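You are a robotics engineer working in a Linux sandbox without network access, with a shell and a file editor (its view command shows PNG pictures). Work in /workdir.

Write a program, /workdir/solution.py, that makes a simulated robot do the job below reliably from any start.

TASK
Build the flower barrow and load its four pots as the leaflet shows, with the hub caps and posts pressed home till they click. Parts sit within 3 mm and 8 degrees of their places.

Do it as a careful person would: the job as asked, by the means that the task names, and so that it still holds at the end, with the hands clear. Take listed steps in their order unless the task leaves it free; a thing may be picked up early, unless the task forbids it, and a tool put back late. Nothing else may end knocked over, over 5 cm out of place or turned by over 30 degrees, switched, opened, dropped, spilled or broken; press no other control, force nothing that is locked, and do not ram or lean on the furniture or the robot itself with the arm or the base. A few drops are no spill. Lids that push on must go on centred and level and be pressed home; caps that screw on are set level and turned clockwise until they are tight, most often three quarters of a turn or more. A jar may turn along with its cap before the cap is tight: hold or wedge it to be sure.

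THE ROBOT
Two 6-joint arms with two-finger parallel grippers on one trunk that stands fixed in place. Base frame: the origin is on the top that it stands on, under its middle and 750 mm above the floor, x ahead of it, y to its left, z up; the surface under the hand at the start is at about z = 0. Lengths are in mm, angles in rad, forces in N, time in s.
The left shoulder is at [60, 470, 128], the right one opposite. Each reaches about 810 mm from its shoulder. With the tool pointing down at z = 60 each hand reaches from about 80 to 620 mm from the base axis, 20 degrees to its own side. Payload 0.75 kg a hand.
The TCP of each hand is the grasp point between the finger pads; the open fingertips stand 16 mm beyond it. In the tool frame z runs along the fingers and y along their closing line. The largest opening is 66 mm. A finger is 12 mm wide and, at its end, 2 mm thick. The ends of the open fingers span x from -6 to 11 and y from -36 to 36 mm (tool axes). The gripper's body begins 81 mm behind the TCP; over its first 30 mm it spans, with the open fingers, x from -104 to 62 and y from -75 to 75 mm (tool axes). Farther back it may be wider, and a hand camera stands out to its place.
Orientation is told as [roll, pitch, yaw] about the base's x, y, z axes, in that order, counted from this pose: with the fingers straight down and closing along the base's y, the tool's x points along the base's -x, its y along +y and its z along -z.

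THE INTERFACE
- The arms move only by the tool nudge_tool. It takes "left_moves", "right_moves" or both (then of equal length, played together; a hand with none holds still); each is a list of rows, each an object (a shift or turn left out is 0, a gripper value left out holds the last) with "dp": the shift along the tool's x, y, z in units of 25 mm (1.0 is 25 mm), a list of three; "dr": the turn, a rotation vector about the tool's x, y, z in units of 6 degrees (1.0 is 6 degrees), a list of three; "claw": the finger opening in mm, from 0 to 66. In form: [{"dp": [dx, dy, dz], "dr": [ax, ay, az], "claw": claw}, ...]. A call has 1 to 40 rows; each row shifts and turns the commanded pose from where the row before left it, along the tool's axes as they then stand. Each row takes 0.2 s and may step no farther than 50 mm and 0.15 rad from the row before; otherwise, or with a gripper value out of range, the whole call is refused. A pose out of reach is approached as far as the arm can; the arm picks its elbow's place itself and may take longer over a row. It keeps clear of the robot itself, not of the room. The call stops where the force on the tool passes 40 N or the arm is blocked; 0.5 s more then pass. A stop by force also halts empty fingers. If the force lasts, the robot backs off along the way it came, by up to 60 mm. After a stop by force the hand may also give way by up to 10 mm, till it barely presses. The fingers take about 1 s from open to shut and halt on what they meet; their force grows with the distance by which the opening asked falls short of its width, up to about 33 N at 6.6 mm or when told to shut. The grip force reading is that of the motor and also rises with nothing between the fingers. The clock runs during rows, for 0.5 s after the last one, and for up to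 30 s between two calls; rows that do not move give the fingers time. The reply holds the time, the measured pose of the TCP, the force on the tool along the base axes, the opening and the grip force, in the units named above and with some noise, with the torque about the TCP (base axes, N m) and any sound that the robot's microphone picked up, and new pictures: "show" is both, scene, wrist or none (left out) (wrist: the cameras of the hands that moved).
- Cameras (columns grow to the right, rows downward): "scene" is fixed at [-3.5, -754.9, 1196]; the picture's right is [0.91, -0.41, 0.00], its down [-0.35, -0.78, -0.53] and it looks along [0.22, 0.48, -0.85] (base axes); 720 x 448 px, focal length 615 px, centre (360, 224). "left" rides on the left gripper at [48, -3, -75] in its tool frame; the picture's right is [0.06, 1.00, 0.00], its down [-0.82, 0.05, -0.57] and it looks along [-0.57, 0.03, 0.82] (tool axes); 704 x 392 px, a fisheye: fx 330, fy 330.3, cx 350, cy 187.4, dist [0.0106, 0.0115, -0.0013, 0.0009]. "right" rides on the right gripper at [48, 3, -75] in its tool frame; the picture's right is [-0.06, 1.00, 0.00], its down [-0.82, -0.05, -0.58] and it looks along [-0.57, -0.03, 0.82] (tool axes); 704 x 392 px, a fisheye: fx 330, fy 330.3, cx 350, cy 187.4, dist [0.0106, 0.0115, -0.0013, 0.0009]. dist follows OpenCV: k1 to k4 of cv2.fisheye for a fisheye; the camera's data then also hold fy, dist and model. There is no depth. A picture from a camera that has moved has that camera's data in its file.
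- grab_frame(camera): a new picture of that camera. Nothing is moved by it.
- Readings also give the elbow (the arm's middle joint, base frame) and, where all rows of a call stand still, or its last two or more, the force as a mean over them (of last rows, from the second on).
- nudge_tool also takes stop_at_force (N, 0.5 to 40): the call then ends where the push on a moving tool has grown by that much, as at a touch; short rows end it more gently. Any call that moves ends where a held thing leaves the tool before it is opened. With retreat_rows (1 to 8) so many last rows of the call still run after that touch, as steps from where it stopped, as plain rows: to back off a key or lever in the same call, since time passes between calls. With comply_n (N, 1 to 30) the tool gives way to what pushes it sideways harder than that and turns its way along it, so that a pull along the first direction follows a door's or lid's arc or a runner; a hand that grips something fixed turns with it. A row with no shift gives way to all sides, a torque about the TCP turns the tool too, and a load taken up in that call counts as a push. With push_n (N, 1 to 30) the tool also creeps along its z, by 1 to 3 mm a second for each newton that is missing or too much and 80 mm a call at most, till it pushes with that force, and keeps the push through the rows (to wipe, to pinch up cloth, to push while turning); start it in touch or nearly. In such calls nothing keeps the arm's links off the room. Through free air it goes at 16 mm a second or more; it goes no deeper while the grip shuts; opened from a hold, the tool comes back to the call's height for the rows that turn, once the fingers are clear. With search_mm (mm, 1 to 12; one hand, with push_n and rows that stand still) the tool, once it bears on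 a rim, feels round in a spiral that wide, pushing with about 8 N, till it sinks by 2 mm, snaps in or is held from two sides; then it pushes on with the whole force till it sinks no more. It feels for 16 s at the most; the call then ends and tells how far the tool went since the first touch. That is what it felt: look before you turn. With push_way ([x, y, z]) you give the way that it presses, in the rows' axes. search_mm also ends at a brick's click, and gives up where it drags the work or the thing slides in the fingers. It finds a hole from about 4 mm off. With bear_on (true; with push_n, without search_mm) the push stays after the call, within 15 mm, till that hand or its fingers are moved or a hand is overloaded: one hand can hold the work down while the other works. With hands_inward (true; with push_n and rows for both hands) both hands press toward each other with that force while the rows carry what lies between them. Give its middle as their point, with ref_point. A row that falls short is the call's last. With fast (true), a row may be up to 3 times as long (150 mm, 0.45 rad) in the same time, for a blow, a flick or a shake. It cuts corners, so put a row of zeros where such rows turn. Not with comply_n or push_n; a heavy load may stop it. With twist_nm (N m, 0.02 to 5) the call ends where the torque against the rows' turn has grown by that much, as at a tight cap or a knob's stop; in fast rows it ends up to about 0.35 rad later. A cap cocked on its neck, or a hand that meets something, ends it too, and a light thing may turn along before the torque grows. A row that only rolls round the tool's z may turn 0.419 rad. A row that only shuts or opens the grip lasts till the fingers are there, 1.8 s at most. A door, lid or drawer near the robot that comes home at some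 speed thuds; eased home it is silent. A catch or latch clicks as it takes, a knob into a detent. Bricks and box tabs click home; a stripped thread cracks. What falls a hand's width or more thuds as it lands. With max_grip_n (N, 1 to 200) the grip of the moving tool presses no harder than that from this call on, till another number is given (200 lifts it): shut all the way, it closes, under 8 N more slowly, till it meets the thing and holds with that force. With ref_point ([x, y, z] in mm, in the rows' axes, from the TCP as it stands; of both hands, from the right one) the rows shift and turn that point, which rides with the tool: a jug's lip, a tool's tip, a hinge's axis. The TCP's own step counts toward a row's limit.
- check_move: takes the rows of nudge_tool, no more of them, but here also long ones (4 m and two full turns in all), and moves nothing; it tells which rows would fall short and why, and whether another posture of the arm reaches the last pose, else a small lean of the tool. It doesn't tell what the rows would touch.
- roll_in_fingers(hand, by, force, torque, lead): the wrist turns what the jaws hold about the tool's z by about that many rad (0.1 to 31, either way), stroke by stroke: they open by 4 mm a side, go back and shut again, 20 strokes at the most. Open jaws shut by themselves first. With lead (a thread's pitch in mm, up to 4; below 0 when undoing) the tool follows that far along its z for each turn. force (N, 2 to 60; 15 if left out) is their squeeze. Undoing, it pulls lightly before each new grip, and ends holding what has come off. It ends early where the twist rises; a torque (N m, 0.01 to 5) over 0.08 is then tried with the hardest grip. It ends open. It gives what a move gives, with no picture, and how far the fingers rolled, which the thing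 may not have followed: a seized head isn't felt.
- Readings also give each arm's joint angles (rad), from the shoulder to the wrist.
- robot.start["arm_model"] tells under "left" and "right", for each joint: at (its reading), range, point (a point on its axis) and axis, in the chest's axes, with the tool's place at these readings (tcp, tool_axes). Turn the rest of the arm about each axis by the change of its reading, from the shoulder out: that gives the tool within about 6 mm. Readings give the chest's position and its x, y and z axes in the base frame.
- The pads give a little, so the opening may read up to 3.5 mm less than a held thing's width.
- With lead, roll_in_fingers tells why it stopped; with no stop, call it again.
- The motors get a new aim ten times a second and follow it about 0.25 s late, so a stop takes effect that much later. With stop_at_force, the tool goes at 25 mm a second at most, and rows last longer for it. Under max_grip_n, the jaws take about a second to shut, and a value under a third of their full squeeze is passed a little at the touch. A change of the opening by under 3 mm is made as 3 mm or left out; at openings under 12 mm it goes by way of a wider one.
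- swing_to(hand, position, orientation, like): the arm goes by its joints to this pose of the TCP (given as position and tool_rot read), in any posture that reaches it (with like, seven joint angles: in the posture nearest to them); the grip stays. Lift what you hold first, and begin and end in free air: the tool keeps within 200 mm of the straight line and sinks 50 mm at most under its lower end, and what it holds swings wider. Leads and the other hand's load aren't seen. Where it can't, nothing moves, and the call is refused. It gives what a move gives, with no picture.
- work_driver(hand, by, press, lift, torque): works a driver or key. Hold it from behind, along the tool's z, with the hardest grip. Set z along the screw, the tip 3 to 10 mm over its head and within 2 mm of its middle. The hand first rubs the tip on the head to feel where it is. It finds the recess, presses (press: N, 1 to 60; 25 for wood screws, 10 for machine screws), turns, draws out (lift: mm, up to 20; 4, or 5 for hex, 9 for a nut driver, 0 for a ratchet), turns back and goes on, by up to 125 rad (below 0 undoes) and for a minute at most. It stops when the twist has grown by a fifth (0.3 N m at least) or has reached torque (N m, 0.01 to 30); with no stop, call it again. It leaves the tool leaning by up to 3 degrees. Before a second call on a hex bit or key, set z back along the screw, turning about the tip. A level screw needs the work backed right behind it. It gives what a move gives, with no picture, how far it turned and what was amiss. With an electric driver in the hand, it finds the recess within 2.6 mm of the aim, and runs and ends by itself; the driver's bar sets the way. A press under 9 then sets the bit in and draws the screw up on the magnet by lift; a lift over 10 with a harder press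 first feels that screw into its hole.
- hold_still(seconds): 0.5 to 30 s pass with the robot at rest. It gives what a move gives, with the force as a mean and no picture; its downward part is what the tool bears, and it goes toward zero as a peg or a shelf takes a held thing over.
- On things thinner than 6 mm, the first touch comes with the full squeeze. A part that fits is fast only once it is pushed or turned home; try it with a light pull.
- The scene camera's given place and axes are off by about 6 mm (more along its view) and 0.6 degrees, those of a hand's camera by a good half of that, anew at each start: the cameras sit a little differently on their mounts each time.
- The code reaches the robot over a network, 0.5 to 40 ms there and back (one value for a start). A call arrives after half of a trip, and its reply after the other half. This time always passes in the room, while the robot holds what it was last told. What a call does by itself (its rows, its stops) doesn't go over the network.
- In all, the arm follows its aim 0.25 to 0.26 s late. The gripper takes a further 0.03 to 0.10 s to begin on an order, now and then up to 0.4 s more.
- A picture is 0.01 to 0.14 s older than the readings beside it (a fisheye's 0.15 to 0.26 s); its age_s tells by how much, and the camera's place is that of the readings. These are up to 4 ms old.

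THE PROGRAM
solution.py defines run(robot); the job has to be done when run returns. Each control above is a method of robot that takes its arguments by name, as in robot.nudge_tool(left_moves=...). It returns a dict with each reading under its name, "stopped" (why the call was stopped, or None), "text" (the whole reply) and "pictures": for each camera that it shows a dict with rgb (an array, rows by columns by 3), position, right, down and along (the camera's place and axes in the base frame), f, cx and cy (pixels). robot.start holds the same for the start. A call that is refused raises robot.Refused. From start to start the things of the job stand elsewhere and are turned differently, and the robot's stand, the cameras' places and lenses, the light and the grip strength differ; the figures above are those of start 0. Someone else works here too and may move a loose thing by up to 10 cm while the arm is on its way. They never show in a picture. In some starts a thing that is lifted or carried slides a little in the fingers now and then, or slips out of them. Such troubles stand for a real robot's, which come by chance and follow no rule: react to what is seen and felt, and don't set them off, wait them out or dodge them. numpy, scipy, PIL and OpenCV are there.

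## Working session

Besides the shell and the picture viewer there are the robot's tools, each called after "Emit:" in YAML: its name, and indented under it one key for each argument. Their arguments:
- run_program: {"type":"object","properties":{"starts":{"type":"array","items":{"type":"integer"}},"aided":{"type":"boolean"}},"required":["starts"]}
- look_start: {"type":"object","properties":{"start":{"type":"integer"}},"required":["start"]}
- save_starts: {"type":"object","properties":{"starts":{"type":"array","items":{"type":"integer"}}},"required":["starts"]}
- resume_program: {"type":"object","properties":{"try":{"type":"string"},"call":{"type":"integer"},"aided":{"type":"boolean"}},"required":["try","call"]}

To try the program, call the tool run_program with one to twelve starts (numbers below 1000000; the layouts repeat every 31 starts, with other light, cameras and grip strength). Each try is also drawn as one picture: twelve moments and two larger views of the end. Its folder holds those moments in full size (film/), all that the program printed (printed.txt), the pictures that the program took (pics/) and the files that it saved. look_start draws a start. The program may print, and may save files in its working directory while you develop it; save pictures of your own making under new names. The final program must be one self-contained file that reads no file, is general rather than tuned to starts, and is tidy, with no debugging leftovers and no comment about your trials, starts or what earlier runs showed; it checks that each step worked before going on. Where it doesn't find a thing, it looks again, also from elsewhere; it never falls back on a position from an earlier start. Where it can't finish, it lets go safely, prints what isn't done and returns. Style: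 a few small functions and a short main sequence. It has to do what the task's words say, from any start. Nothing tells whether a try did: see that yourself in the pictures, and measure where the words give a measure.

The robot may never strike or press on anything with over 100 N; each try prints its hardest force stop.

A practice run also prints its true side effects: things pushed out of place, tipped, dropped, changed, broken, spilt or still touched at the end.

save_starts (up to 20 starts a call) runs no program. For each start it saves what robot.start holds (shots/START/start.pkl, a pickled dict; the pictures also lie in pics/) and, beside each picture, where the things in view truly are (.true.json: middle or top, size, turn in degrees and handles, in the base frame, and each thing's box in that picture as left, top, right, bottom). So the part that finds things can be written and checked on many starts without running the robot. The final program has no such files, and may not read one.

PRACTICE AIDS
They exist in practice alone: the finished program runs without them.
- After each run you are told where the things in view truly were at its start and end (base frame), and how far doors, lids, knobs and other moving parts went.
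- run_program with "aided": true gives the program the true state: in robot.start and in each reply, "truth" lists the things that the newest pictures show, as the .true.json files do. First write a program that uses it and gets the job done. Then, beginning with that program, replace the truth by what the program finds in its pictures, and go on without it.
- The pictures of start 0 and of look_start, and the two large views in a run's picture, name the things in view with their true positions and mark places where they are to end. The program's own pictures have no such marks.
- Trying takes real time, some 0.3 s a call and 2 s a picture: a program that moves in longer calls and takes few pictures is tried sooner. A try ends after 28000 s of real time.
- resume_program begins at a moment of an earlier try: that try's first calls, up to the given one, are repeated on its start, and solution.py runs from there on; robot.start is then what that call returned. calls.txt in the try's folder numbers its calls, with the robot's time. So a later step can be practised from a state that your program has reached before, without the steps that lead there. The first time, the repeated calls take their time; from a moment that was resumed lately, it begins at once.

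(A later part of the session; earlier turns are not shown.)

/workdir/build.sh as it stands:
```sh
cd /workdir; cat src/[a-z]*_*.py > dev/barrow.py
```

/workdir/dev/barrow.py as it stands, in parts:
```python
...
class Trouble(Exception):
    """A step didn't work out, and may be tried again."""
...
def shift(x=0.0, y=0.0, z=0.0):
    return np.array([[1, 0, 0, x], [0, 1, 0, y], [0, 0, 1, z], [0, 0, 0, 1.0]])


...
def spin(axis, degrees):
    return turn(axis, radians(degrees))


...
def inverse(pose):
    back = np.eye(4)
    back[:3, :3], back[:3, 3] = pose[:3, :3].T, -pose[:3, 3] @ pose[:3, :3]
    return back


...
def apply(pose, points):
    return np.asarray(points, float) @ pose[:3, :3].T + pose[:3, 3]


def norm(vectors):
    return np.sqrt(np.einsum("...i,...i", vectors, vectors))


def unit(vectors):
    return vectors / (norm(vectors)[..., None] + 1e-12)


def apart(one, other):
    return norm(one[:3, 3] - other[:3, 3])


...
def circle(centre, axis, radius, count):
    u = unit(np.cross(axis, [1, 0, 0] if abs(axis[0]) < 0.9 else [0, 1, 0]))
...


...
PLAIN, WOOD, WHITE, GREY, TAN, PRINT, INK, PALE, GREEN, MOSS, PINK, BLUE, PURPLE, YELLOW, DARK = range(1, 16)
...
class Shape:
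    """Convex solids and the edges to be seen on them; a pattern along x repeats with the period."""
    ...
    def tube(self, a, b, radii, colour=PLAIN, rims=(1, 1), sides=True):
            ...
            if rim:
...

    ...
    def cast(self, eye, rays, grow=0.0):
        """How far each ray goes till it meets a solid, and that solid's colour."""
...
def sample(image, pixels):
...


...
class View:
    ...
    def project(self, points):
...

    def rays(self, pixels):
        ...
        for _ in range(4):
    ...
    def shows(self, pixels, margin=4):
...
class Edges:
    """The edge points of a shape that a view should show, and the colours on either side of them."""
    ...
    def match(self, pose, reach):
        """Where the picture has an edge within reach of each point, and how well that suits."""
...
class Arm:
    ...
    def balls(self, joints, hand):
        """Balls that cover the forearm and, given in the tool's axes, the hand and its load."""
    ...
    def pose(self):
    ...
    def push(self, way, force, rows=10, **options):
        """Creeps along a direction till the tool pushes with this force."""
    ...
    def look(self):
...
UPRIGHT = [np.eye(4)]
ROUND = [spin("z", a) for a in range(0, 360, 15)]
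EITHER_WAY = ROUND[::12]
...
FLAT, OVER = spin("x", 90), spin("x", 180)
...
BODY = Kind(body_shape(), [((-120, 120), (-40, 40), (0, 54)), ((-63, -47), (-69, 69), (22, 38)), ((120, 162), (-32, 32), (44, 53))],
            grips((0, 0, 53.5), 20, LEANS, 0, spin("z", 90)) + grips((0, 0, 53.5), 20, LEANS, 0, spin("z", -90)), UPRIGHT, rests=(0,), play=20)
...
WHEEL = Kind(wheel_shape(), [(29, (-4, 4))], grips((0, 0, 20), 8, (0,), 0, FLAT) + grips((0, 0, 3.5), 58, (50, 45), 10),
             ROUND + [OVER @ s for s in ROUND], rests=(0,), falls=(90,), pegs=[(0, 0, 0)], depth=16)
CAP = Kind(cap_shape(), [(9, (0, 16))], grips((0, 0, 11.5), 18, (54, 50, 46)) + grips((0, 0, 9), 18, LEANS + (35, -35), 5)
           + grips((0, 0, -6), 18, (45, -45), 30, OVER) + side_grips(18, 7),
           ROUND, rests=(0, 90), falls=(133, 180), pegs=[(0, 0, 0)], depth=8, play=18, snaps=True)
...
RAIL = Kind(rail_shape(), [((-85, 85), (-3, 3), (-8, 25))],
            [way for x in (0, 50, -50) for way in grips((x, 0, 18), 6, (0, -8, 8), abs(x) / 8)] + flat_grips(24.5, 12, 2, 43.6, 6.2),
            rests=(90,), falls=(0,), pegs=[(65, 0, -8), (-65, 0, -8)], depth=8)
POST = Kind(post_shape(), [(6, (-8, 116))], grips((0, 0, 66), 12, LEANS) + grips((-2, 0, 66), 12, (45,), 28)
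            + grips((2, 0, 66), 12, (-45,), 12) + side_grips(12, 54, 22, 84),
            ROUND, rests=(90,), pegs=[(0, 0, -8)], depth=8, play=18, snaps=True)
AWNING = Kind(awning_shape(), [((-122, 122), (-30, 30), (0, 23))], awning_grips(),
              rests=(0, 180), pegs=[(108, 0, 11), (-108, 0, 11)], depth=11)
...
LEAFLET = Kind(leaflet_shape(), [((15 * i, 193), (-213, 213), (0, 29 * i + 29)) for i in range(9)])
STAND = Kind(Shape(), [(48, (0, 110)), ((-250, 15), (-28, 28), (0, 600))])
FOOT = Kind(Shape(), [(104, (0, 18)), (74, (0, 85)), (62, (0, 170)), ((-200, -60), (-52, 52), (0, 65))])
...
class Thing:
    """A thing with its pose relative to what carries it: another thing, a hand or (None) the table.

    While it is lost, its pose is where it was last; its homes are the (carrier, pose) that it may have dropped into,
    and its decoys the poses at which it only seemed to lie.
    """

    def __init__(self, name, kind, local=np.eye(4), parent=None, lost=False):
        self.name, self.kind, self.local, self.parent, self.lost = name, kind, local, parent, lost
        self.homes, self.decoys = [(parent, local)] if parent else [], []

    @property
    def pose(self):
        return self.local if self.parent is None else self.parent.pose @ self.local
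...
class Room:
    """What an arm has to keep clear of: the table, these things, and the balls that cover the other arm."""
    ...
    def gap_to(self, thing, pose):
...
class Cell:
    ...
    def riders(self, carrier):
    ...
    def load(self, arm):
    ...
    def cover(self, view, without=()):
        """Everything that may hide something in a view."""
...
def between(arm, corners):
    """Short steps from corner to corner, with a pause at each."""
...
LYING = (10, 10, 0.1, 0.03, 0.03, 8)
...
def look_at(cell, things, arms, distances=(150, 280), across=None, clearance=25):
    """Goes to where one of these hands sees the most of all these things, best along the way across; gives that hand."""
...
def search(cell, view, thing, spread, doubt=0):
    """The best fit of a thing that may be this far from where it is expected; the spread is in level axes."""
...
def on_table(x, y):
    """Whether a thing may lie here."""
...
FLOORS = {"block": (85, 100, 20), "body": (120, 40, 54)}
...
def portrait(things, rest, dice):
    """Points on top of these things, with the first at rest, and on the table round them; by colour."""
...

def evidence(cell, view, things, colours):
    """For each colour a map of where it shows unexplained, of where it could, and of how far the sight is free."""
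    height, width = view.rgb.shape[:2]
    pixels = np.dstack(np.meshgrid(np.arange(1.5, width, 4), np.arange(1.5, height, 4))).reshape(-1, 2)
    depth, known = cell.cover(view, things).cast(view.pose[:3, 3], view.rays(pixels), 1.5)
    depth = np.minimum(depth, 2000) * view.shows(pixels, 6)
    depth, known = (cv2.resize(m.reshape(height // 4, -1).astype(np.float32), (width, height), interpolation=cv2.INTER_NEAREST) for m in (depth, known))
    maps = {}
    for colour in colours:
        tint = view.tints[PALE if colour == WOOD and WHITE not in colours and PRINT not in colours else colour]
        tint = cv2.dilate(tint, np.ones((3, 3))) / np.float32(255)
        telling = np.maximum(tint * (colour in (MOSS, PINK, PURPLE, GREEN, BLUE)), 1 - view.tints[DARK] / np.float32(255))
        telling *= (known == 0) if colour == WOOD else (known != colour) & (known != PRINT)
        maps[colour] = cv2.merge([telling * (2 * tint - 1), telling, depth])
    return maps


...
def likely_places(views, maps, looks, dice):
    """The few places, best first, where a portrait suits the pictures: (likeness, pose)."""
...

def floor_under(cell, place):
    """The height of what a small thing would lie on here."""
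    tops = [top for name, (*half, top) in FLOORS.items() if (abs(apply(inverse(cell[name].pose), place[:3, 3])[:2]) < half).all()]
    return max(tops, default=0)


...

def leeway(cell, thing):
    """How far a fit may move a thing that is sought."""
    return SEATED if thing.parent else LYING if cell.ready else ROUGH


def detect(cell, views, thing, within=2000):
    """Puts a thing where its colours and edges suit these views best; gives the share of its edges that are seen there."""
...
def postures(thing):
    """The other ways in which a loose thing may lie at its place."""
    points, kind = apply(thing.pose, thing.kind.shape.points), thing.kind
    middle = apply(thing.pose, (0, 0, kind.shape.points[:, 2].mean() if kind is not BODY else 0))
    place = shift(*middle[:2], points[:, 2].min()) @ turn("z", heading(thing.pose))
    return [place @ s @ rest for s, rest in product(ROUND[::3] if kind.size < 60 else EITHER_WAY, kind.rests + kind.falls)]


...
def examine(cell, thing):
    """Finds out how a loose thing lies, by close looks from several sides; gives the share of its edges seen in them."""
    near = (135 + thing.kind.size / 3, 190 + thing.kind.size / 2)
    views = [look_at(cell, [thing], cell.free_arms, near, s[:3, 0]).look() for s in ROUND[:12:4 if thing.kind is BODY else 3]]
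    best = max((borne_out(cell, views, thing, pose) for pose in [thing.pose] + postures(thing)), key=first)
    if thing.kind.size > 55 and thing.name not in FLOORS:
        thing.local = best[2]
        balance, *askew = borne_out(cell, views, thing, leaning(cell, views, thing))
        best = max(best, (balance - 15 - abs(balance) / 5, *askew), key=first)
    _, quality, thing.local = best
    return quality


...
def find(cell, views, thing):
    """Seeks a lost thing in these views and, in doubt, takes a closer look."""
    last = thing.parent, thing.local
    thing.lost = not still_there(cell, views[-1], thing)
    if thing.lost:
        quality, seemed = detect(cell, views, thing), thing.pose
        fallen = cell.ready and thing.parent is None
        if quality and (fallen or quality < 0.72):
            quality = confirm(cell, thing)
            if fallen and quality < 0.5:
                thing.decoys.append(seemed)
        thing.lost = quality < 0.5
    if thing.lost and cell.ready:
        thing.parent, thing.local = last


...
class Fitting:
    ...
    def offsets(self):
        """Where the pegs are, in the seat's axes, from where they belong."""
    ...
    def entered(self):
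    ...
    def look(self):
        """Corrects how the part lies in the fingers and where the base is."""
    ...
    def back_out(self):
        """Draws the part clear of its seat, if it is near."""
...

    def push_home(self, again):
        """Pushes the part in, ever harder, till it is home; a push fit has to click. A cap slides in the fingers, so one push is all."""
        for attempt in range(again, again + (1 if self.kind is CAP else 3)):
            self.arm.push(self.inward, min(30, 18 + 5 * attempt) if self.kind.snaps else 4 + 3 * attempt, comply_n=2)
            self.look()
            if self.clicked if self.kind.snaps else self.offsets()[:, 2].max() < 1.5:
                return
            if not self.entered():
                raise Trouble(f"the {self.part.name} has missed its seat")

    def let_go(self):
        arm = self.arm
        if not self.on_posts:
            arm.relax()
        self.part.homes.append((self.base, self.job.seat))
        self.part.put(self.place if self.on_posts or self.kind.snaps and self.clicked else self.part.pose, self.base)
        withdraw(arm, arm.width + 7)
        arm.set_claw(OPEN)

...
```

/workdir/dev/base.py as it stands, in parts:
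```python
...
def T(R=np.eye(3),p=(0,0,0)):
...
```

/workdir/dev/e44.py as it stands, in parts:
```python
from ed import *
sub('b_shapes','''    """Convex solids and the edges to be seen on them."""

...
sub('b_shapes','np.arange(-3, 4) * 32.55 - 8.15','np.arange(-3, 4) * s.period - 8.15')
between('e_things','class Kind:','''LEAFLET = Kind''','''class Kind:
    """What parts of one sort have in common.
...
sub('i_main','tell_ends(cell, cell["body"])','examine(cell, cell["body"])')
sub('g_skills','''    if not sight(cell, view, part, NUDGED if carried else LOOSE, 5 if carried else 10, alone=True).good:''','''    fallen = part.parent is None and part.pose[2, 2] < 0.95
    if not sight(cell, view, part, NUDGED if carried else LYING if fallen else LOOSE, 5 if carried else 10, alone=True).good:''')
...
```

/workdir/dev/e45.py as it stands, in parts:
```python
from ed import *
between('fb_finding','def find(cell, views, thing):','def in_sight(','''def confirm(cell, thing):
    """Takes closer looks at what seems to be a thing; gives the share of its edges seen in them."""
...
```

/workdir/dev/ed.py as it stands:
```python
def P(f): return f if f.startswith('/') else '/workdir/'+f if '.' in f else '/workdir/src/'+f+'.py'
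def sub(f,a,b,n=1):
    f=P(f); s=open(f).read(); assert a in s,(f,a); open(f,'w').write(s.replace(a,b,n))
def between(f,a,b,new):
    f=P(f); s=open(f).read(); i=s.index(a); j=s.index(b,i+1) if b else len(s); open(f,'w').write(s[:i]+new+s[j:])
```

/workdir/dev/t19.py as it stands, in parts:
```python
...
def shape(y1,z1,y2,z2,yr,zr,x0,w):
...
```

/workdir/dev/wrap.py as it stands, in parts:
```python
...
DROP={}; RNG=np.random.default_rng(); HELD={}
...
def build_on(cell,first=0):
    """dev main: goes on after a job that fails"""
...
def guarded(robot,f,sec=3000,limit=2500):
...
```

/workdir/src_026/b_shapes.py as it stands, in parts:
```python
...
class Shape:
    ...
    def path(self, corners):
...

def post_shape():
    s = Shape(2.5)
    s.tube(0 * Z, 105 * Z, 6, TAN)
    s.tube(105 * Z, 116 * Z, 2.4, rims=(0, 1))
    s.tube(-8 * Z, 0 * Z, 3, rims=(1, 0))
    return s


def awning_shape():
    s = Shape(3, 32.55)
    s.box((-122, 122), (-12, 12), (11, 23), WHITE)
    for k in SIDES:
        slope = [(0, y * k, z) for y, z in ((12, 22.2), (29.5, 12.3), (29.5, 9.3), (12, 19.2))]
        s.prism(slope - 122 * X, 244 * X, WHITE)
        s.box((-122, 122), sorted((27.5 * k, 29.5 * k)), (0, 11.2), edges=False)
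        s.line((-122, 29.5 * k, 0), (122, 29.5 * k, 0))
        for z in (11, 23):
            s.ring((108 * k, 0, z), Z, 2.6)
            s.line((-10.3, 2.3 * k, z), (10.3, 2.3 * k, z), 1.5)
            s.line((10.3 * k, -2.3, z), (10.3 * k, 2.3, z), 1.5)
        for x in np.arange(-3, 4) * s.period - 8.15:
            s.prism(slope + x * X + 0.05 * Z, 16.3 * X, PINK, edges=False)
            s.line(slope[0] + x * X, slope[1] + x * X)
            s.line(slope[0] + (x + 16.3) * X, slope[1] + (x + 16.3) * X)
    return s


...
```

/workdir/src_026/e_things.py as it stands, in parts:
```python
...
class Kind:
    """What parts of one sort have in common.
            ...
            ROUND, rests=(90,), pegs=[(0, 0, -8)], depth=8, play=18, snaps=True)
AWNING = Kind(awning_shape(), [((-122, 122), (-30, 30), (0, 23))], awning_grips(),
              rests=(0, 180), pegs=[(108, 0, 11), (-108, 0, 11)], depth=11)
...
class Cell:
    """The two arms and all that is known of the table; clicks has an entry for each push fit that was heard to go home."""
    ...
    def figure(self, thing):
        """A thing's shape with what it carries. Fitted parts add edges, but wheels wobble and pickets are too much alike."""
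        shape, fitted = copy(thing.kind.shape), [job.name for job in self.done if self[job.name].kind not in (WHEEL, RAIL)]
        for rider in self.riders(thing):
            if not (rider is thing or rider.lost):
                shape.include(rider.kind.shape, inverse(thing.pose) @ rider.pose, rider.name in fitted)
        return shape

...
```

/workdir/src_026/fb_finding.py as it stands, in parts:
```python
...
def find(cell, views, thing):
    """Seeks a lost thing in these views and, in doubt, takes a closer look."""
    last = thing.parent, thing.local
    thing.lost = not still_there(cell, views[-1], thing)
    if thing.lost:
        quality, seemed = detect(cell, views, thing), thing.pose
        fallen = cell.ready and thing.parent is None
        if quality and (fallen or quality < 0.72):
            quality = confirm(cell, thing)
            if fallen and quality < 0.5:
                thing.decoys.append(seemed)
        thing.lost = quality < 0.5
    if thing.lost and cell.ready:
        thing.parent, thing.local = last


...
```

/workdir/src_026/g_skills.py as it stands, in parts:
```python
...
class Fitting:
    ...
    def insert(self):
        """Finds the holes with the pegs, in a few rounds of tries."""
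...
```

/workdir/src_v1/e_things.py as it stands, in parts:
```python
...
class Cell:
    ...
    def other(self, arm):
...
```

View /workdir/v/a.png

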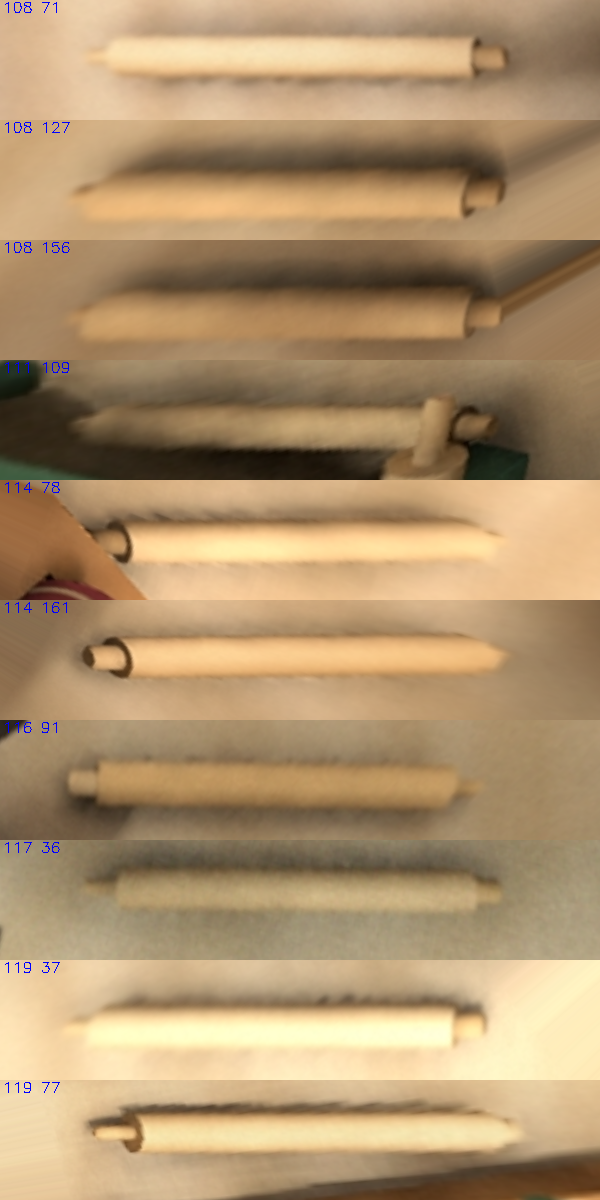

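```bash
cd /workdir/dev; cat > e46.py <<'E'
from ed import *
between('fb_finding','def evidence(cell, view, things, colours):','    maps = {}\n','''def expected(cell, view, without):
    """Maps of how far a view's sight is free of what is known, and of that thing's colour."""
    height, width = view.rgb.shape[:2]
    pixels = np.dstack(np.meshgrid(np.arange(1.5, width, 4), np.arange(1.5, height, 4))).reshape(-1, 2)
    depth, known = cell.cover(view, without).cast(view.pose[:3, 3], view.rays(pixels), 1.5)
    depth = np.minimum(depth, 2000) * view.shows(pixels, 6)
    return [cv2.resize(np.float32(m).reshape(height // 4, -1), (width, height), interpolation=cv2.INTER_NEAREST) for m in (depth, known)]


def evidence(cell, view, things, colours):
    """For each colour a map of where it shows unexplained, of where it could, and of how far the sight is free."""
    depth, known = expected(cell, view, things)
''')
between('fb_finding','def floor_under(cell, place):','def leeway(','''def coloured_places(cell, view, thing, rest):
    """The few places, best first, where a view has the colours of a thing at this rest: (likeness, pose)."""
    group = [thing] + [t for t in cell.riders(thing) if t is not thing and not t.lost]
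    looks = portrait(group, rest, cell.dice)
    return likely_places([view], [evidence(cell, view, group, looks)], looks, cell.dice)[:3]


def ridged_places(cell, view, post, rest):
    """The same for a lying post, which has the table's colour but shows as a light bar between two shadows."""
    x, y = np.meshgrid(*[np.arange(-420, 420, 1.5)] * 2)
    spots, found = np.dstack([x, y, 0 * x]) + [*view.pose[:2, 3], rest[2, 3]], []
    pixels = view.project(spots)
    free = view.shows(pixels) & (sample(expected(cell, view, [post])[0], pixels) > norm(spots - view.pose[:3, 3]) + 1)
    wooden = sample(cv2.add(view.tints[PALE], view.tints[TAN]), pixels) / 255 * free * on_table(*spots.T[:2]).T
    image = np.float32(np.dstack([np.log(sample(view.rgb, pixels).sum(2) + 60), wooden]))
    for angle in range(0, 180, 3):
        light, wooden = cv2.split(cv2.warpAffine(image, cv2.getRotationMatrix2D((280, 280), angle, 1), x.shape))
        light = cv2.blur(light, (9, 1))
        shade = cv2.erode(light, np.ones((3, 1)))
        ridge = np.tanh((cv2.blur(light, (1, 3)) - np.maximum(np.roll(shade, 6, 0), np.roll(shade, -6, 0))).clip(0) / 0.15) * wooden
        onward = cv2.blur(cv2.dilate(ridge, np.ones((3, 1))), (21, 1))
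        _, score, _, (i, j) = cv2.minMaxLoc(cv2.blur(ridge, (69, 1)) - 0.3 * (np.roll(onward, 52, 1) + np.roll(onward, -52, 1)))
        found.append((score - 0.15, shift(*view.pose[:2, 3]) @ spin("z", angle) @ shift(x[j, i], y[j, i]) @ spin("z", 90)))
    return [way for way in found if way is max((other for other in found if apart(way[1], other[1]) < 40), key=first)]


def floor_under(cell, place):
    """The height of what a small thing would lie on here."""
    tops = [top for name, (*half, top) in FLOORS.items() if (abs(apply(inverse(cell[name].pose), place[:3, 3])[:2]) < half).all()]
    return max(tops, default=0)


def guesses(cell, view, thing):
    """Where a lost thing may be, by this view: (likeness, carrier, pose on it). At first all things stand upright."""
    found, known = [(0.8, *home) for home in thing.homes], [parent.pose @ local for parent, local in thing.homes]
    kind, fallen = thing.kind, cell.ready and thing.name not in FLOORS
    floors = [0] + [top for *_, top in FLOORS.values()] * (fallen and kind is not AWNING)
    fixtures = Room([t for t in cell.things if fallen and t.kind in (LEAFLET, FOOT, STAND)])
    for rest, floor in product(kind.rests + kind.falls if fallen else kind.rests[:1], floors):
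        odds, rest = (1 if rest is kind.rests[0] else 0.8) * (0.8 if floor else 1), shift(z=floor) @ rest
        for score, place in (ridged_places if kind is POST else coloured_places)(cell, view, thing, rest):
            new = all(apart(place @ rest, pose) > 15 for pose in known) and all(apart(place @ rest, pose) > kind.size for pose in thing.decoys)
            if score > 0.25 and new and floor in (0, floor_under(cell, place)) and fixtures.gap_to(thing, place @ rest) > -4:
                found += [(score * odds, None, place @ s @ rest) for s in (EITHER_WAY if kind is BODY else UPRIGHT)]
    return found


''')
sub('fb_finding','''    middle = apply(thing.pose, (0, 0, kind.shape.points[:, 2].mean() if kind is not BODY else 0))
''','''    middle = apply(thing.pose, (0, 0, (kind.balls[:, 2].min() + kind.balls[:, 2].max()) / 2))
''')
sub('fb_finding','''    near = (135 + thing.kind.size / 3, 190 + thing.kind.size / 2)
    views = [look_at(cell, [thing], cell.free_arms, near, s[:3, 0]).look() for s in ROUND[:12:4 if thing.kind is BODY else 3]]
''','''    near = (135 + thing.kind.size / 3, 190 + thing.kind.size / 2)
    ways = [unit(s[:3, 0] + 2 * Z) for s in ROUND[::6]] if thing.kind is POST else [s[:3, 0] for s in ROUND[:12:3]]
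    views = [look_at(cell, [thing], cell.free_arms, near, way).look() for way in ways]
''')
sub('fb_finding','''        fallen = cell.ready and thing.parent is None
        if quality and (fallen''','''        fallen = cell.ready and thing.parent is None
        thing.tumbled |= fallen and quality > 0
        if quality and (fallen''')
sub('e_things','''    and its decoys the poses at which it only seemed to lie.
''','''    and its decoys the poses at which it only seemed to lie. Once it has tumbled, its ends may have been mistaken.
''')
sub('e_things','''        self.homes, self.decoys = [(parent, local)] if parent else [], []
''','''        self.homes, self.decoys, self.tumbled = [(parent, local)] if parent else [], [], False
''')
between('g_skills','    def push_home(self, again):','    def let_go(self):','''    def push_home(self, again):
        """Pushes the part in, ever harder, till it is home; a push fit has to click. A cap slides in the fingers, so one push is all."""
        part = self.part
        for attempt in range(again, again + (1 if self.kind is CAP else 3)):
            self.arm.push(self.inward, min(30, 18 + 5 * attempt) if self.kind.snaps else 4 + 3 * attempt, comply_n=2)
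            if self.kind is POST:  # it can't sink past its seat, so the fingers have slid down it
                part.local = part.local @ shift(z=max(0, -self.offsets()[0, 2]))
            self.look()
            if self.clicked if self.kind.snaps else self.offsets()[:, 2].max() < 1.5:
                return
            if not self.entered():
                raise Trouble(f"the {part.name} has missed its seat")
        if self.kind is POST and part.tumbled:
            self.back_out()
            part.local = part.local @ shift(z=105) @ OVER
            raise Trouble(f"the {part.name} is upside down")

''')
E
python e46.py; sh ../build.sh; cat > t42.py <<'E'
import looks,barrow as B,numpy as np,sys,pk,pickle,time,collections
from barrow import *
L=[o for o in pickle.load(open('posts.pkl','rb')) if o[6] and not o[4]]
per=collections.defaultdict(list); t0=time.time(); cnt=collections.Counter(); N=collections.Counter()
for run,s,n,job,ex,fi,tr in L:
    key=(run,s,job)
    if cnt[key]>=7 or int(s)%2!=int(sys.argv[1]): continue
    cell,arm,view,d=looks.load(run,s,n,job); p=cell[job]; cell['body'].lost=False; cell.ready=True; p.lost=True
    c=np.array(tr['centre']); eye=view.pose[:3,3]; depth=expected(cell,view,[p])[0]
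    px=view.project(c[None]); vis=view.shows(px,25)[0] and sample(depth,px[None])[0,0]>norm(c-eye)-5 and norm(c-eye)<480
    cnt[key]+=1 if vis else 0.5
    q=detect(cell,[view],p); e=norm(apply(p.pose,(0,0,54))-c); r='-' if not q else 'OK' if e<45 else 'FALSE'
    per[key+(int(c[2]),tr['tilt'])].append('%d%s:%s%.2f'%(n,'v' if vis else '',r,q)+('/%d'%e if r=='OK' else '')); N[bool(vis),r]+=1
for k,v in per.items(): print(*k,*v)
print(N,'%.1fs'%((time.time()-t0)/sum(N.values())))
E
(timeout 550 python t42.py 0 > /tmp/b.txt &  timeout 550 python t42.py 1 > /tmp/a.txt; wait); cut -c1-230 /tmp/a.txt /tmp/b.txt
```

```text
024 15 post 1 6 90 98v:OK0.53/6 99:FALSE0.47 100v:FALSE0.44 101v:OK0.46/1 103v:OK0.61/4 104:-0.00 105v:OK0.52/5 106:OK0.56/4 107v:OK0.55/5
025 103 post 1 19 105 158v:OK0.51/31 159:FALSE0.61 160:FALSE0.85 161:FALSE0.49 162:FALSE0.64 163:FALSE0.55 165:-0.00 166:FALSE0.51 167:FALSE0.65 168:FALSE0.55 169:-0.00 170:FALSE0.55 171:-0.00
026 111 post 1 6 90 70v:FALSE0.44 71:-0.00 73:FALSE0.53 74:FALSE0.58 75:FALSE0.45 76:-0.00 81:FALSE0.47 82v:OK0.67/6 83v:OK0.63/4 84:FALSE0.49 90v:OK0.84/13
026 113 post 2 26 90 39v:OK0.48/3 40:FALSE0.46 46:FALSE0.42 47:FALSE0.60 52:-0.00 53:FALSE0.67 59:FALSE0.46 60:FALSE0.44 61:OK0.71/3 62:-0.00 63:FALSE0.37 68v:OK0.73/4
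026 117 post 1 6 90 31v:OK0.54/2 32v:FALSE0.53 34v:FALSE0.58 35v:FALSE0.68
026 119 post 1 6 90 35:FALSE0.44 36v:OK0.45/2
026 119 post 2 6 90 49v:FALSE0.34 50v:FALSE0.93 56v:OK0.72/2 57v:OK0.55/3 64v:OK0.71/1 67:OK0.80/1 68:-0.00 69v:OK0.54/3
Counter({(False, 'FALSE'): 23, (True, 'OK'): 17, (False, '-'): 9, (True, 'FALSE'): 7, (False, 'OK'): 3}) 1.3s
025 100 post 1 6 90 208v:FALSE0.45 209:-0.00 210v:FALSE0.60 211:-0.00 212:-0.00 213:FALSE0.40 214v:OK0.58/6 215:-0.00 216:-0.00 217:-0.00 218:-0.00
025 102 post 2 58 92 254v:FALSE0.60 255v:FALSE0.39 256v:FALSE0.63 257v:-0.00 258v:FALSE0.85 259v:-0.00 260:FALSE0.52 261:FALSE0.49
026 108 post 1 6 90 31:OK0.60/2 32v:OK0.49/14 33v:OK0.53/3 34:FALSE0.43 35:OK0.55/7 36v:OK0.45/3 37:-0.00 38:FALSE0.25 43:FALSE0.48 44:-0.00 45:OK0.59/6
026 114 post 1 6 90 33v:OK0.60/7 34:FALSE0.63 41v:FALSE0.51 42v:FALSE0.62 43:FALSE0.66 44:-0.00 45:FALSE0.57 50v:OK0.66/4 51v:FALSE0.38
026 114 post 2 22 109 92:FALSE0.27 93v:OK0.41/42 94:-0.00 95:FALSE0.59 100v:-0.00 101v:FALSE0.34 102:FALSE0.35 103:FALSE0.22 104v:-0.00 105:-0.00
026 116 post 2 21 107 42v:-0.00 43v:OK0.41/26
026 116 post 2 20 106 49v:OK0.70/18 50:-0.00 51v:OK0.62/17 52v:OK0.54/19
026 116 post 2 299 105 60:FALSE0.38
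026 116 post 2 6 90 89v:OK0.48/11
Counter({(False, 'FALSE'): 14, (False, '-'): 13, (True, 'OK'): 12, (True, 'FALSE'): 10, (True, '-'): 5, (False, 'OK'): 3}) 1.3s
```

```bash
cd /workdir/dev; cat > t43.py <<'E'
import looks,barrow as B,numpy as np,sys,pk,pickle,cv2
from barrow import *
tiles=[]
for a in sys.argv[1:]:
    run,s,n,job=a.split(','); job='post '+job
    cell,arm,view,d=looks.load(run,s,int(n),job); p=cell[job]; cell['body'].lost=False; cell.ready=True; p.lost=True
    for g in guesses(cell,view,p):
        p.parent,p.local=g[1:]; f=search(cell,view,p,leeway(cell,p)); print(a,'%.2f'%g[0],getattr(g[1],'name',''),apply(p.pose,(0,0,54)).round(),'q %.2f n %d'%(f.quality,f.count))
    detect(cell,[view],p)
    e=Edges(view,POST.shape,p.pose,cell.cover(view,[p])); px=e.pixels(p.pose); found,w=e.match(p.pose,2); c=px.mean(0).astype(int)
    img=cv2.resize(view.picture['rgb'][...,::-1],None,fx=4,fy=4,interpolation=cv2.INTER_CUBIC)
    for q,f,ww in zip(px,found,w):
        cv2.circle(img,(int(q[0]*4+2),int(q[1]*4+2)),1,(0,0,255),-1)
        if ww>0: cv2.circle(img,(int(f[0]*4+2),int(f[1]*4+2)),1,(255,0,0),-1)
    tiles.append(cv2.getRectSubPix(img,(700,560),(float(c[0]*4),float(c[1]*4))))
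cv2.imwrite('/workdir/v/a.png',np.vstack([np.hstack(tiles[i:i+2]) for i in range(0,len(tiles),2)]))
E
python t43.py 024,15,105,1 026,108,36,1 026,119,36,1 025,100,210,1
```

```text
024,15,105,1 0.80 block [241. 148.  74.] q 0.40 n 4
024,15,105,1 0.65  [354. 377.   6.] q 0.52 n 68
024,15,105,1 0.25  [212. 201.  26.] q 0.45 n 45
026,108,36,1 0.80 block [241. 148.  74.] q 0.15 n 2
026,108,36,1 0.78  [416.  -4.   6.] q 0.45 n 57
026,108,36,1 0.30  [353.  77.   6.] q 0.14 n 16
026,108,36,1 0.33  [300.  95.  26.] q 0.46 n 35
026,119,36,1 0.80 block [350. 194.  74.] q 0.00 n 0
026,119,36,1 0.81  [319. 410.   6.] q 0.45 n 61
025,100,210,1 0.80 block [257. 192.  74.] q 0.60 n 34
025,100,210,1 0.61  [357. 349.   6.] q 0.58 n 58
025,100,210,1 0.24  [287. 122.  26.] q 0.55 n 36
```

View /workdir/v/a.png

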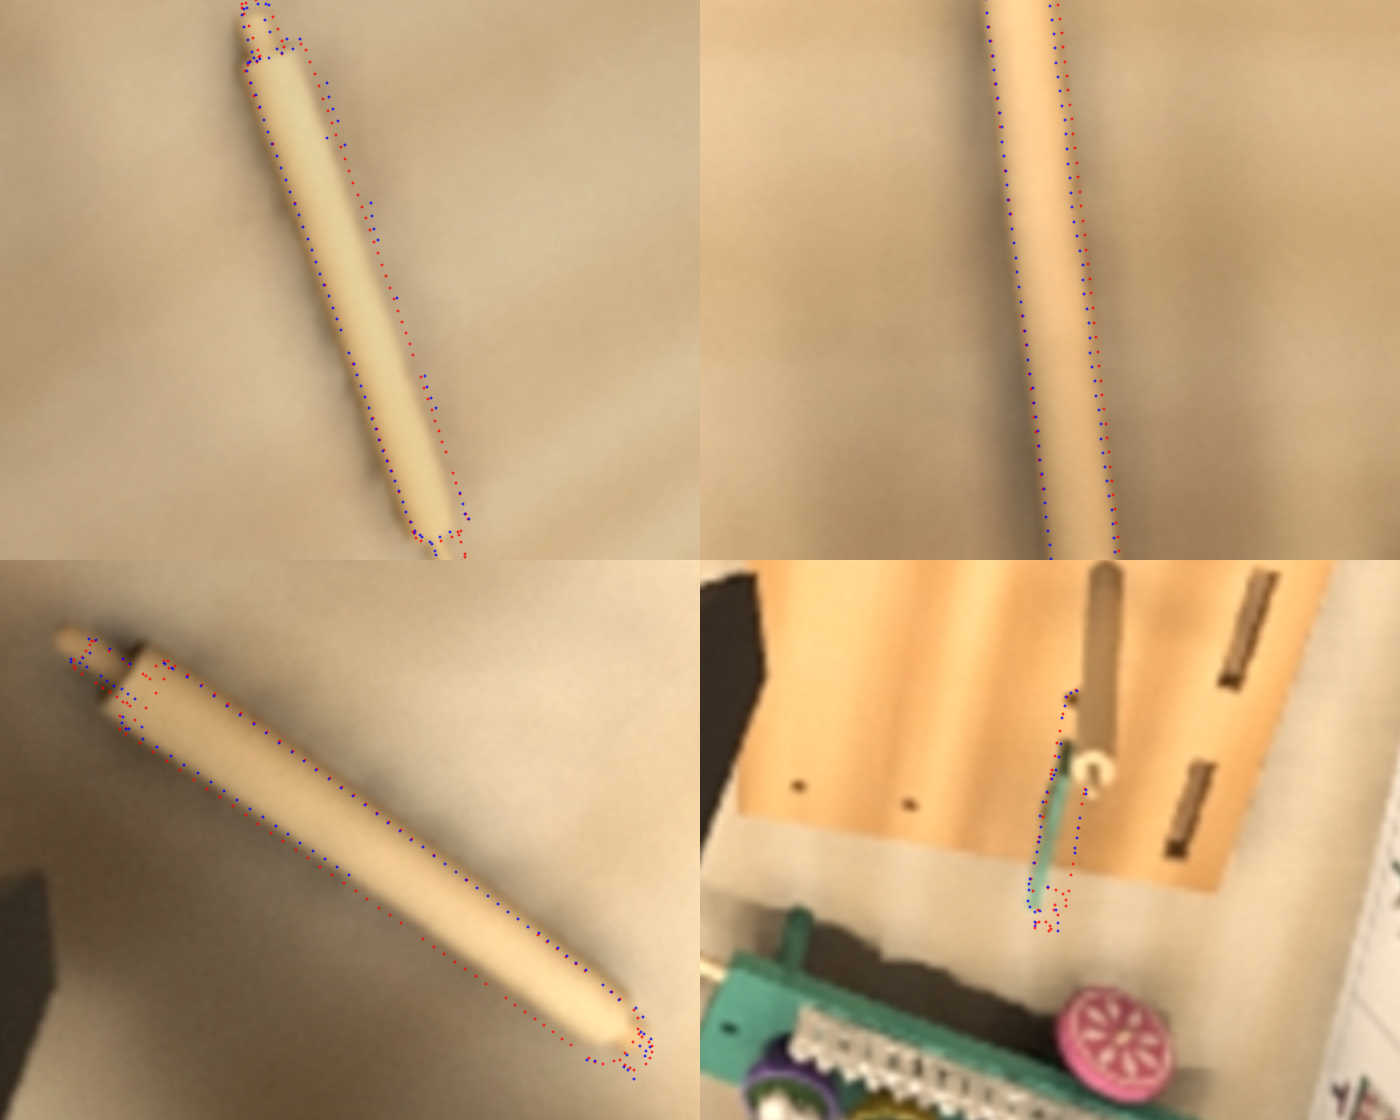

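```bash
cd /workdir/dev; cat > t44.py <<'E'
import looks,barrow as B,numpy as np,sys,pk,pickle,time,collections
from barrow import *
L=[o for o in pickle.load(open('posts.pkl','rb')) if o[6] and o[6]['centre'][2]<9]
def shp(r,a,b):
    s = Shape(2.5); s.tube(0 * Z, 105 * Z, r, TAN); s.tube(105 * Z, 116 * Z, a, rims=(0, 1)); s.tube(-8 * Z, 0 * Z, b, rims=(1, 0)); return s
S=[(r,shp(r,2.4*r/6,3*r/6)) for r in (6,5.6,5.3,5.0,4.7)]; Q=collections.defaultdict(list); cnt=collections.Counter()
for run,s,n,job,ex,fi,tr in L:
    if cnt[s,job]>=12: continue
    cell,arm,view,d=looks.load(run,s,n,job); p=cell[job]; cell['body'].lost=False
    c=np.array(tr['centre']); eye=view.pose[:3,3]
    if not view.shows(view.project(c[None]),35)[0] or norm(c-eye)>330: continue
    depth=expected(cell,view,[p])[0]; px=view.project(c[None])
    if sample(depth,px[None])[0,0]<norm(c-eye)-5: continue
    cnt[s,job]+=1; tilt=np.degrees(np.arccos(unit(eye-c)[2]))
    for r,sh in S:
        POST.shape=sh; q=[]
        for flip in (0,180):
            p.parent=None; p.local=shift(*c[:2])@spin('z',tr['yaw']+flip)@POST.rests[0]; q.append(search(cell,view,p,LYING,8).quality)
        Q[r,tilt<38].append(max(q))
for k in sorted(Q): print(k,len(Q[k]),np.percentile(Q[k],[10,25,50,75,90]).round(2))
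E
timeout 500 python t44.py | sed 's/np.//g'; python - <<'E'
import numpy as np; np.set_printoptions(precision=2)
E
```

```text
(4.7, False_) 37 [0.5 0.6 0.7 0.8 0.8]
(4.7, True_) 27 [0.5 0.6 0.7 0.9 0.9]
(5.0, False_) 37 [0.6 0.6 0.7 0.8 0.9]
(5.0, True_) 27 [0.7 0.7 0.8 0.8 0.9]
(5.3, False_) 37 [0.5 0.6 0.7 0.7 0.8]
(5.3, True_) 27 [0.6 0.6 0.8 0.8 0.9]
(5.6, False_) 37 [0.5 0.6 0.6 0.7 0.8]
(5.6, True_) 27 [0.6 0.6 0.6 0.8 0.9]
(6, False_) 37 [0.5 0.5 0.6 0.8 0.8]
(6, True_) 27 [0.6 0.6 0.6 0.7 0.8]
```

```bash
cd /workdir/dev; cat > e47.py <<'E'
from ed import *
between('b_shapes','def post_shape():','def awning_shape','''def post_shape(girth=1.0):
    s = Shape(2.5)
    s.tube(0 * Z, 105 * Z, 6 * girth, TAN)
    s.tube(105 * Z, 116 * Z, 2.4 * girth, rims=(0, 1))
    s.tube(-8 * Z, 0 * Z, 3 * girth, rims=(1, 0))
    return s


''')
sub('e_things','''AWNING = Kind(''','''LYING_POST = post_shape(0.85)  # lit from above, its flanks fade into its shadow
AWNING = Kind(''')
sub('e_things','''        shape, fitted = copy(thing.kind.shape), [job.name for job in self.done if self[job.name].kind not in (WHEEL, RAIL)]
''','''        shape = copy(LYING_POST if thing.kind is POST and abs(thing.pose[2, 2]) < 0.7 else thing.kind.shape)
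        fitted = [job.name for job in self.done if self[job.name].kind not in (WHEEL, RAIL)]
''')
E
python e47.py; sh ../build.sh; sed -i "s|else 'FALSE'|else 'F'+(p.parent.name if p.parent else 'z%d@%d,%d_'%tuple(apply(p.pose,(0,0,54))[[2,0,1]]))|; s|N\[bool(vis),r\]|N[bool(vis),r[:2]]|" t42.py; (timeout 550 python t42.py 0 > /tmp/b.txt &  timeout 550 python t42.py 1 > /tmp/a.txt; wait); cut -c1-330 /tmp/a.txt /tmp/b.txt
```

```text
024 15 post 1 6 90 98v:OK0.77/5 99:Fblock0.47 100v:Fblock0.44 101v:OK0.49/0 103v:OK0.88/3 104:-0.00 105v:OK0.85/5 106:OK0.52/3 107v:OK0.82/5
025 103 post 1 19 105 158v:OK0.74/31 159:Fz5@68,-25_0.57 160:Fz5@491,42_0.83 161:Fz5@282,-564_0.60 162:Fz5@322,-544_0.66 163:Fz5@285,-576_0.56 165:-0.00 166:Fz5@240,-572_0.64 167:Fz5@469,-566_0.40 168:Fz5@401,-577_0.53 169:-0.00 170:Fz5@465,-544_0.47 171:-0.00
026 111 post 1 6 90 70v:OK0.85/4 71:-0.00 73:Fz25@328,236_0.56 74:Fz5@142,180_0.47 75:Fz5@172,-441_0.45 76:-0.00 81:Fblock0.47 82v:OK0.63/6 83v:OK0.88/3 84:Fz5@51,-582_0.51 90v:OK0.72/11
026 113 post 2 26 90 39v:OK0.81/2 40:Fz25@314,357_0.45 46:Fblock0.42 47:Fz25@308,386_0.43 52:-0.00 53:Fz5@395,-578_0.60 59:Fz25@148,286_0.55 60:Fblock0.44 61:OK0.73/2 62:-0.00 63:Fblock0.37 68v:OK0.87/3
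026 117 post 1 6 90 31v:OK0.54/3 32v:Fblock0.53 34v:OK0.77/6 35v:Fz5@461,140_0.86
026 119 post 1 6 90 35:Fblock0.44 36v:OK0.87/6
026 119 post 2 6 90 49v:Fblock0.34 50v:Fblock0.27 56v:OK0.85/0 57v:OK0.80/0 64v:OK0.99/0 67:OK0.79/2 68:-0.00 69v:OK0.81/3
Counter({(True, 'OK'): 19, (False, 'Fz'): 17, (False, '-'): 9, (False, 'Fb'): 6, (True, 'Fb'): 4, (False, 'OK'): 3, (True, 'Fz'): 1}) 1.3s
025 100 post 1 6 90 208v:OK0.90/7 209:-0.00 210v:OK0.87/6 211:-0.00 212:-0.00 213:Fblock0.40 214v:OK0.81/6 215:-0.00 216:-0.00 217:-0.00 218:-0.00
025 102 post 2 58 92 254v:Fz5@241,48_0.64 255v:Fblock0.39 256v:Fz25@255,136_0.62 257v:-0.00 258v:Fz5@341,-62_0.89 259v:-0.00 260:Fz5@242,43_0.67 261:Fz25@242,161_0.79
026 108 post 1 6 90 31:OK0.79/1 32v:OK0.82/12 33v:OK0.88/2 34:Fblock0.43 35:Fz5@-42,96_0.38 36v:OK0.86/0 37:-0.00 38:Fblock0.25 43:Fz5@520,-566_0.35 44:-0.00 45:OK0.78/7
026 114 post 1 6 90 33v:OK0.78/7 34:Fz5@598,219_0.56 41v:Fz5@489,-128_0.79 42v:OK0.78/3 43:Fz25@234,300_0.67 44:-0.00 45:Fz25@147,247_0.44 50v:OK0.77/4 51v:Fblock0.38
026 114 post 2 22 109 92:OK0.69/14 93v:Fz5@588,265_0.59 94:Fz25@170,301_0.83 95:Fz25@149,242_0.42 100v:-0.00 101v:Fblock0.34 102:Fblock0.35 103:Fblock0.22 104v:OK0.71/21 105:-0.00
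026 116 post 2 21 107 42v:-0.00 43v:OK0.58/28
026 116 post 2 20 106 49v:OK0.67/17 50:-0.00 51v:OK0.64/17 52v:OK0.63/18
026 116 post 2 299 105 60:Fblock0.38
026 116 post 2 6 90 89v:OK0.79/11
Counter({(True, 'OK'): 15, (False, '-'): 12, (False, 'Fz'): 9, (False, 'Fb'): 6, (True, 'Fz'): 5, (True, '-'): 4, (True, 'Fb'): 3, (False, 'OK'): 3}) 1.3s
```

```bash
cd /workdir/dev; cat > e48.py <<'E'
from ed import *
sub('fb_finding','''/ 255 * free * on_table(*spots.T[:2]).T
''','''/ 255 * free * on_table(*spots.T[:2]).T * (spots[..., 1] > -500)
''')
sub('fb_finding','''        quality, seemed = detect(cell, views, thing), thing.pose
''','''        quality, seemed, enough = detect(cell, views, thing), thing.pose, 0.6 if thing.kind is POST else 0.5
''')
sub('fb_finding','''            if fallen and quality < 0.5:
                thing.decoys.append(seemed)
        thing.lost = quality < 0.5
''','''            if fallen and quality < enough:
                thing.decoys.append(seemed)
        thing.lost = quality < enough
''')
E
python e48.py; sh ../build.sh; python t36.py 026 119 "post 1" "post 1" 36 37 38 39 40 2>&1 | grep -v look_at| tail -8 | cut -c1-200;  python t36.py 025 101 "wheel 1" "cap 1" 24 25 26 27 28 2>&1 | tail -1 | cut -c1-200; grep -h "CLICKS\|TROUBLE" ../runs/026_start1{09,10,15,18}/log.txt | grep -v DROPPED | cut -c1-150; cat > ../solution.py <<'E'
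import sys; sys.path.insert(0,'/workdir/dev')
import wrap, barrow as B
def run(robot):
    r=wrap.RNG.random()
    if r<0.45: wrap.DROP['post 1' if r<0.22 else 'post 2']=1
    elif r<0.6: wrap.DROP['sign']=1
    wrap.guarded(robot, lambda r: wrap.build_on(B.Cell(r)), 3000, 1700)
E
```

```text
   hyp 112 0.82 [268.9 405.8   5.9] 90
   hyp 112 0.82 [268.9 405.8   5.9] 90
   hyp 110 0.75 [373.7 412.6   5.9] 89
   hyp 108 0.79 [269.1 405.9   5.5] 89
False [268.9 405.8   5.9]  [est-true [ 6.8 -0.9 -0.1] yaw -0.5 tilt 90.0/90] 3.7s
False [ 337.4 -252.8   14.5]  [est-true [ 0.7 -4.8  0.1] yaw 72.4 tilt 133.0/135] 4.4s
 167  415.4   TROUBLE there is no way to fit the cap 1
 226  568.7   TROUBLE there is no way to fit the cap 1
 255  646.8   TROUBLE there is no way to fit the cap 1
 276  708.3   TROUBLE there is no way to fit the cap 1
 294  753.7   TROUBLE there is no way to fit the cap 1
 123  336.0     TROUBLE the cap 1 isn't where it was
```

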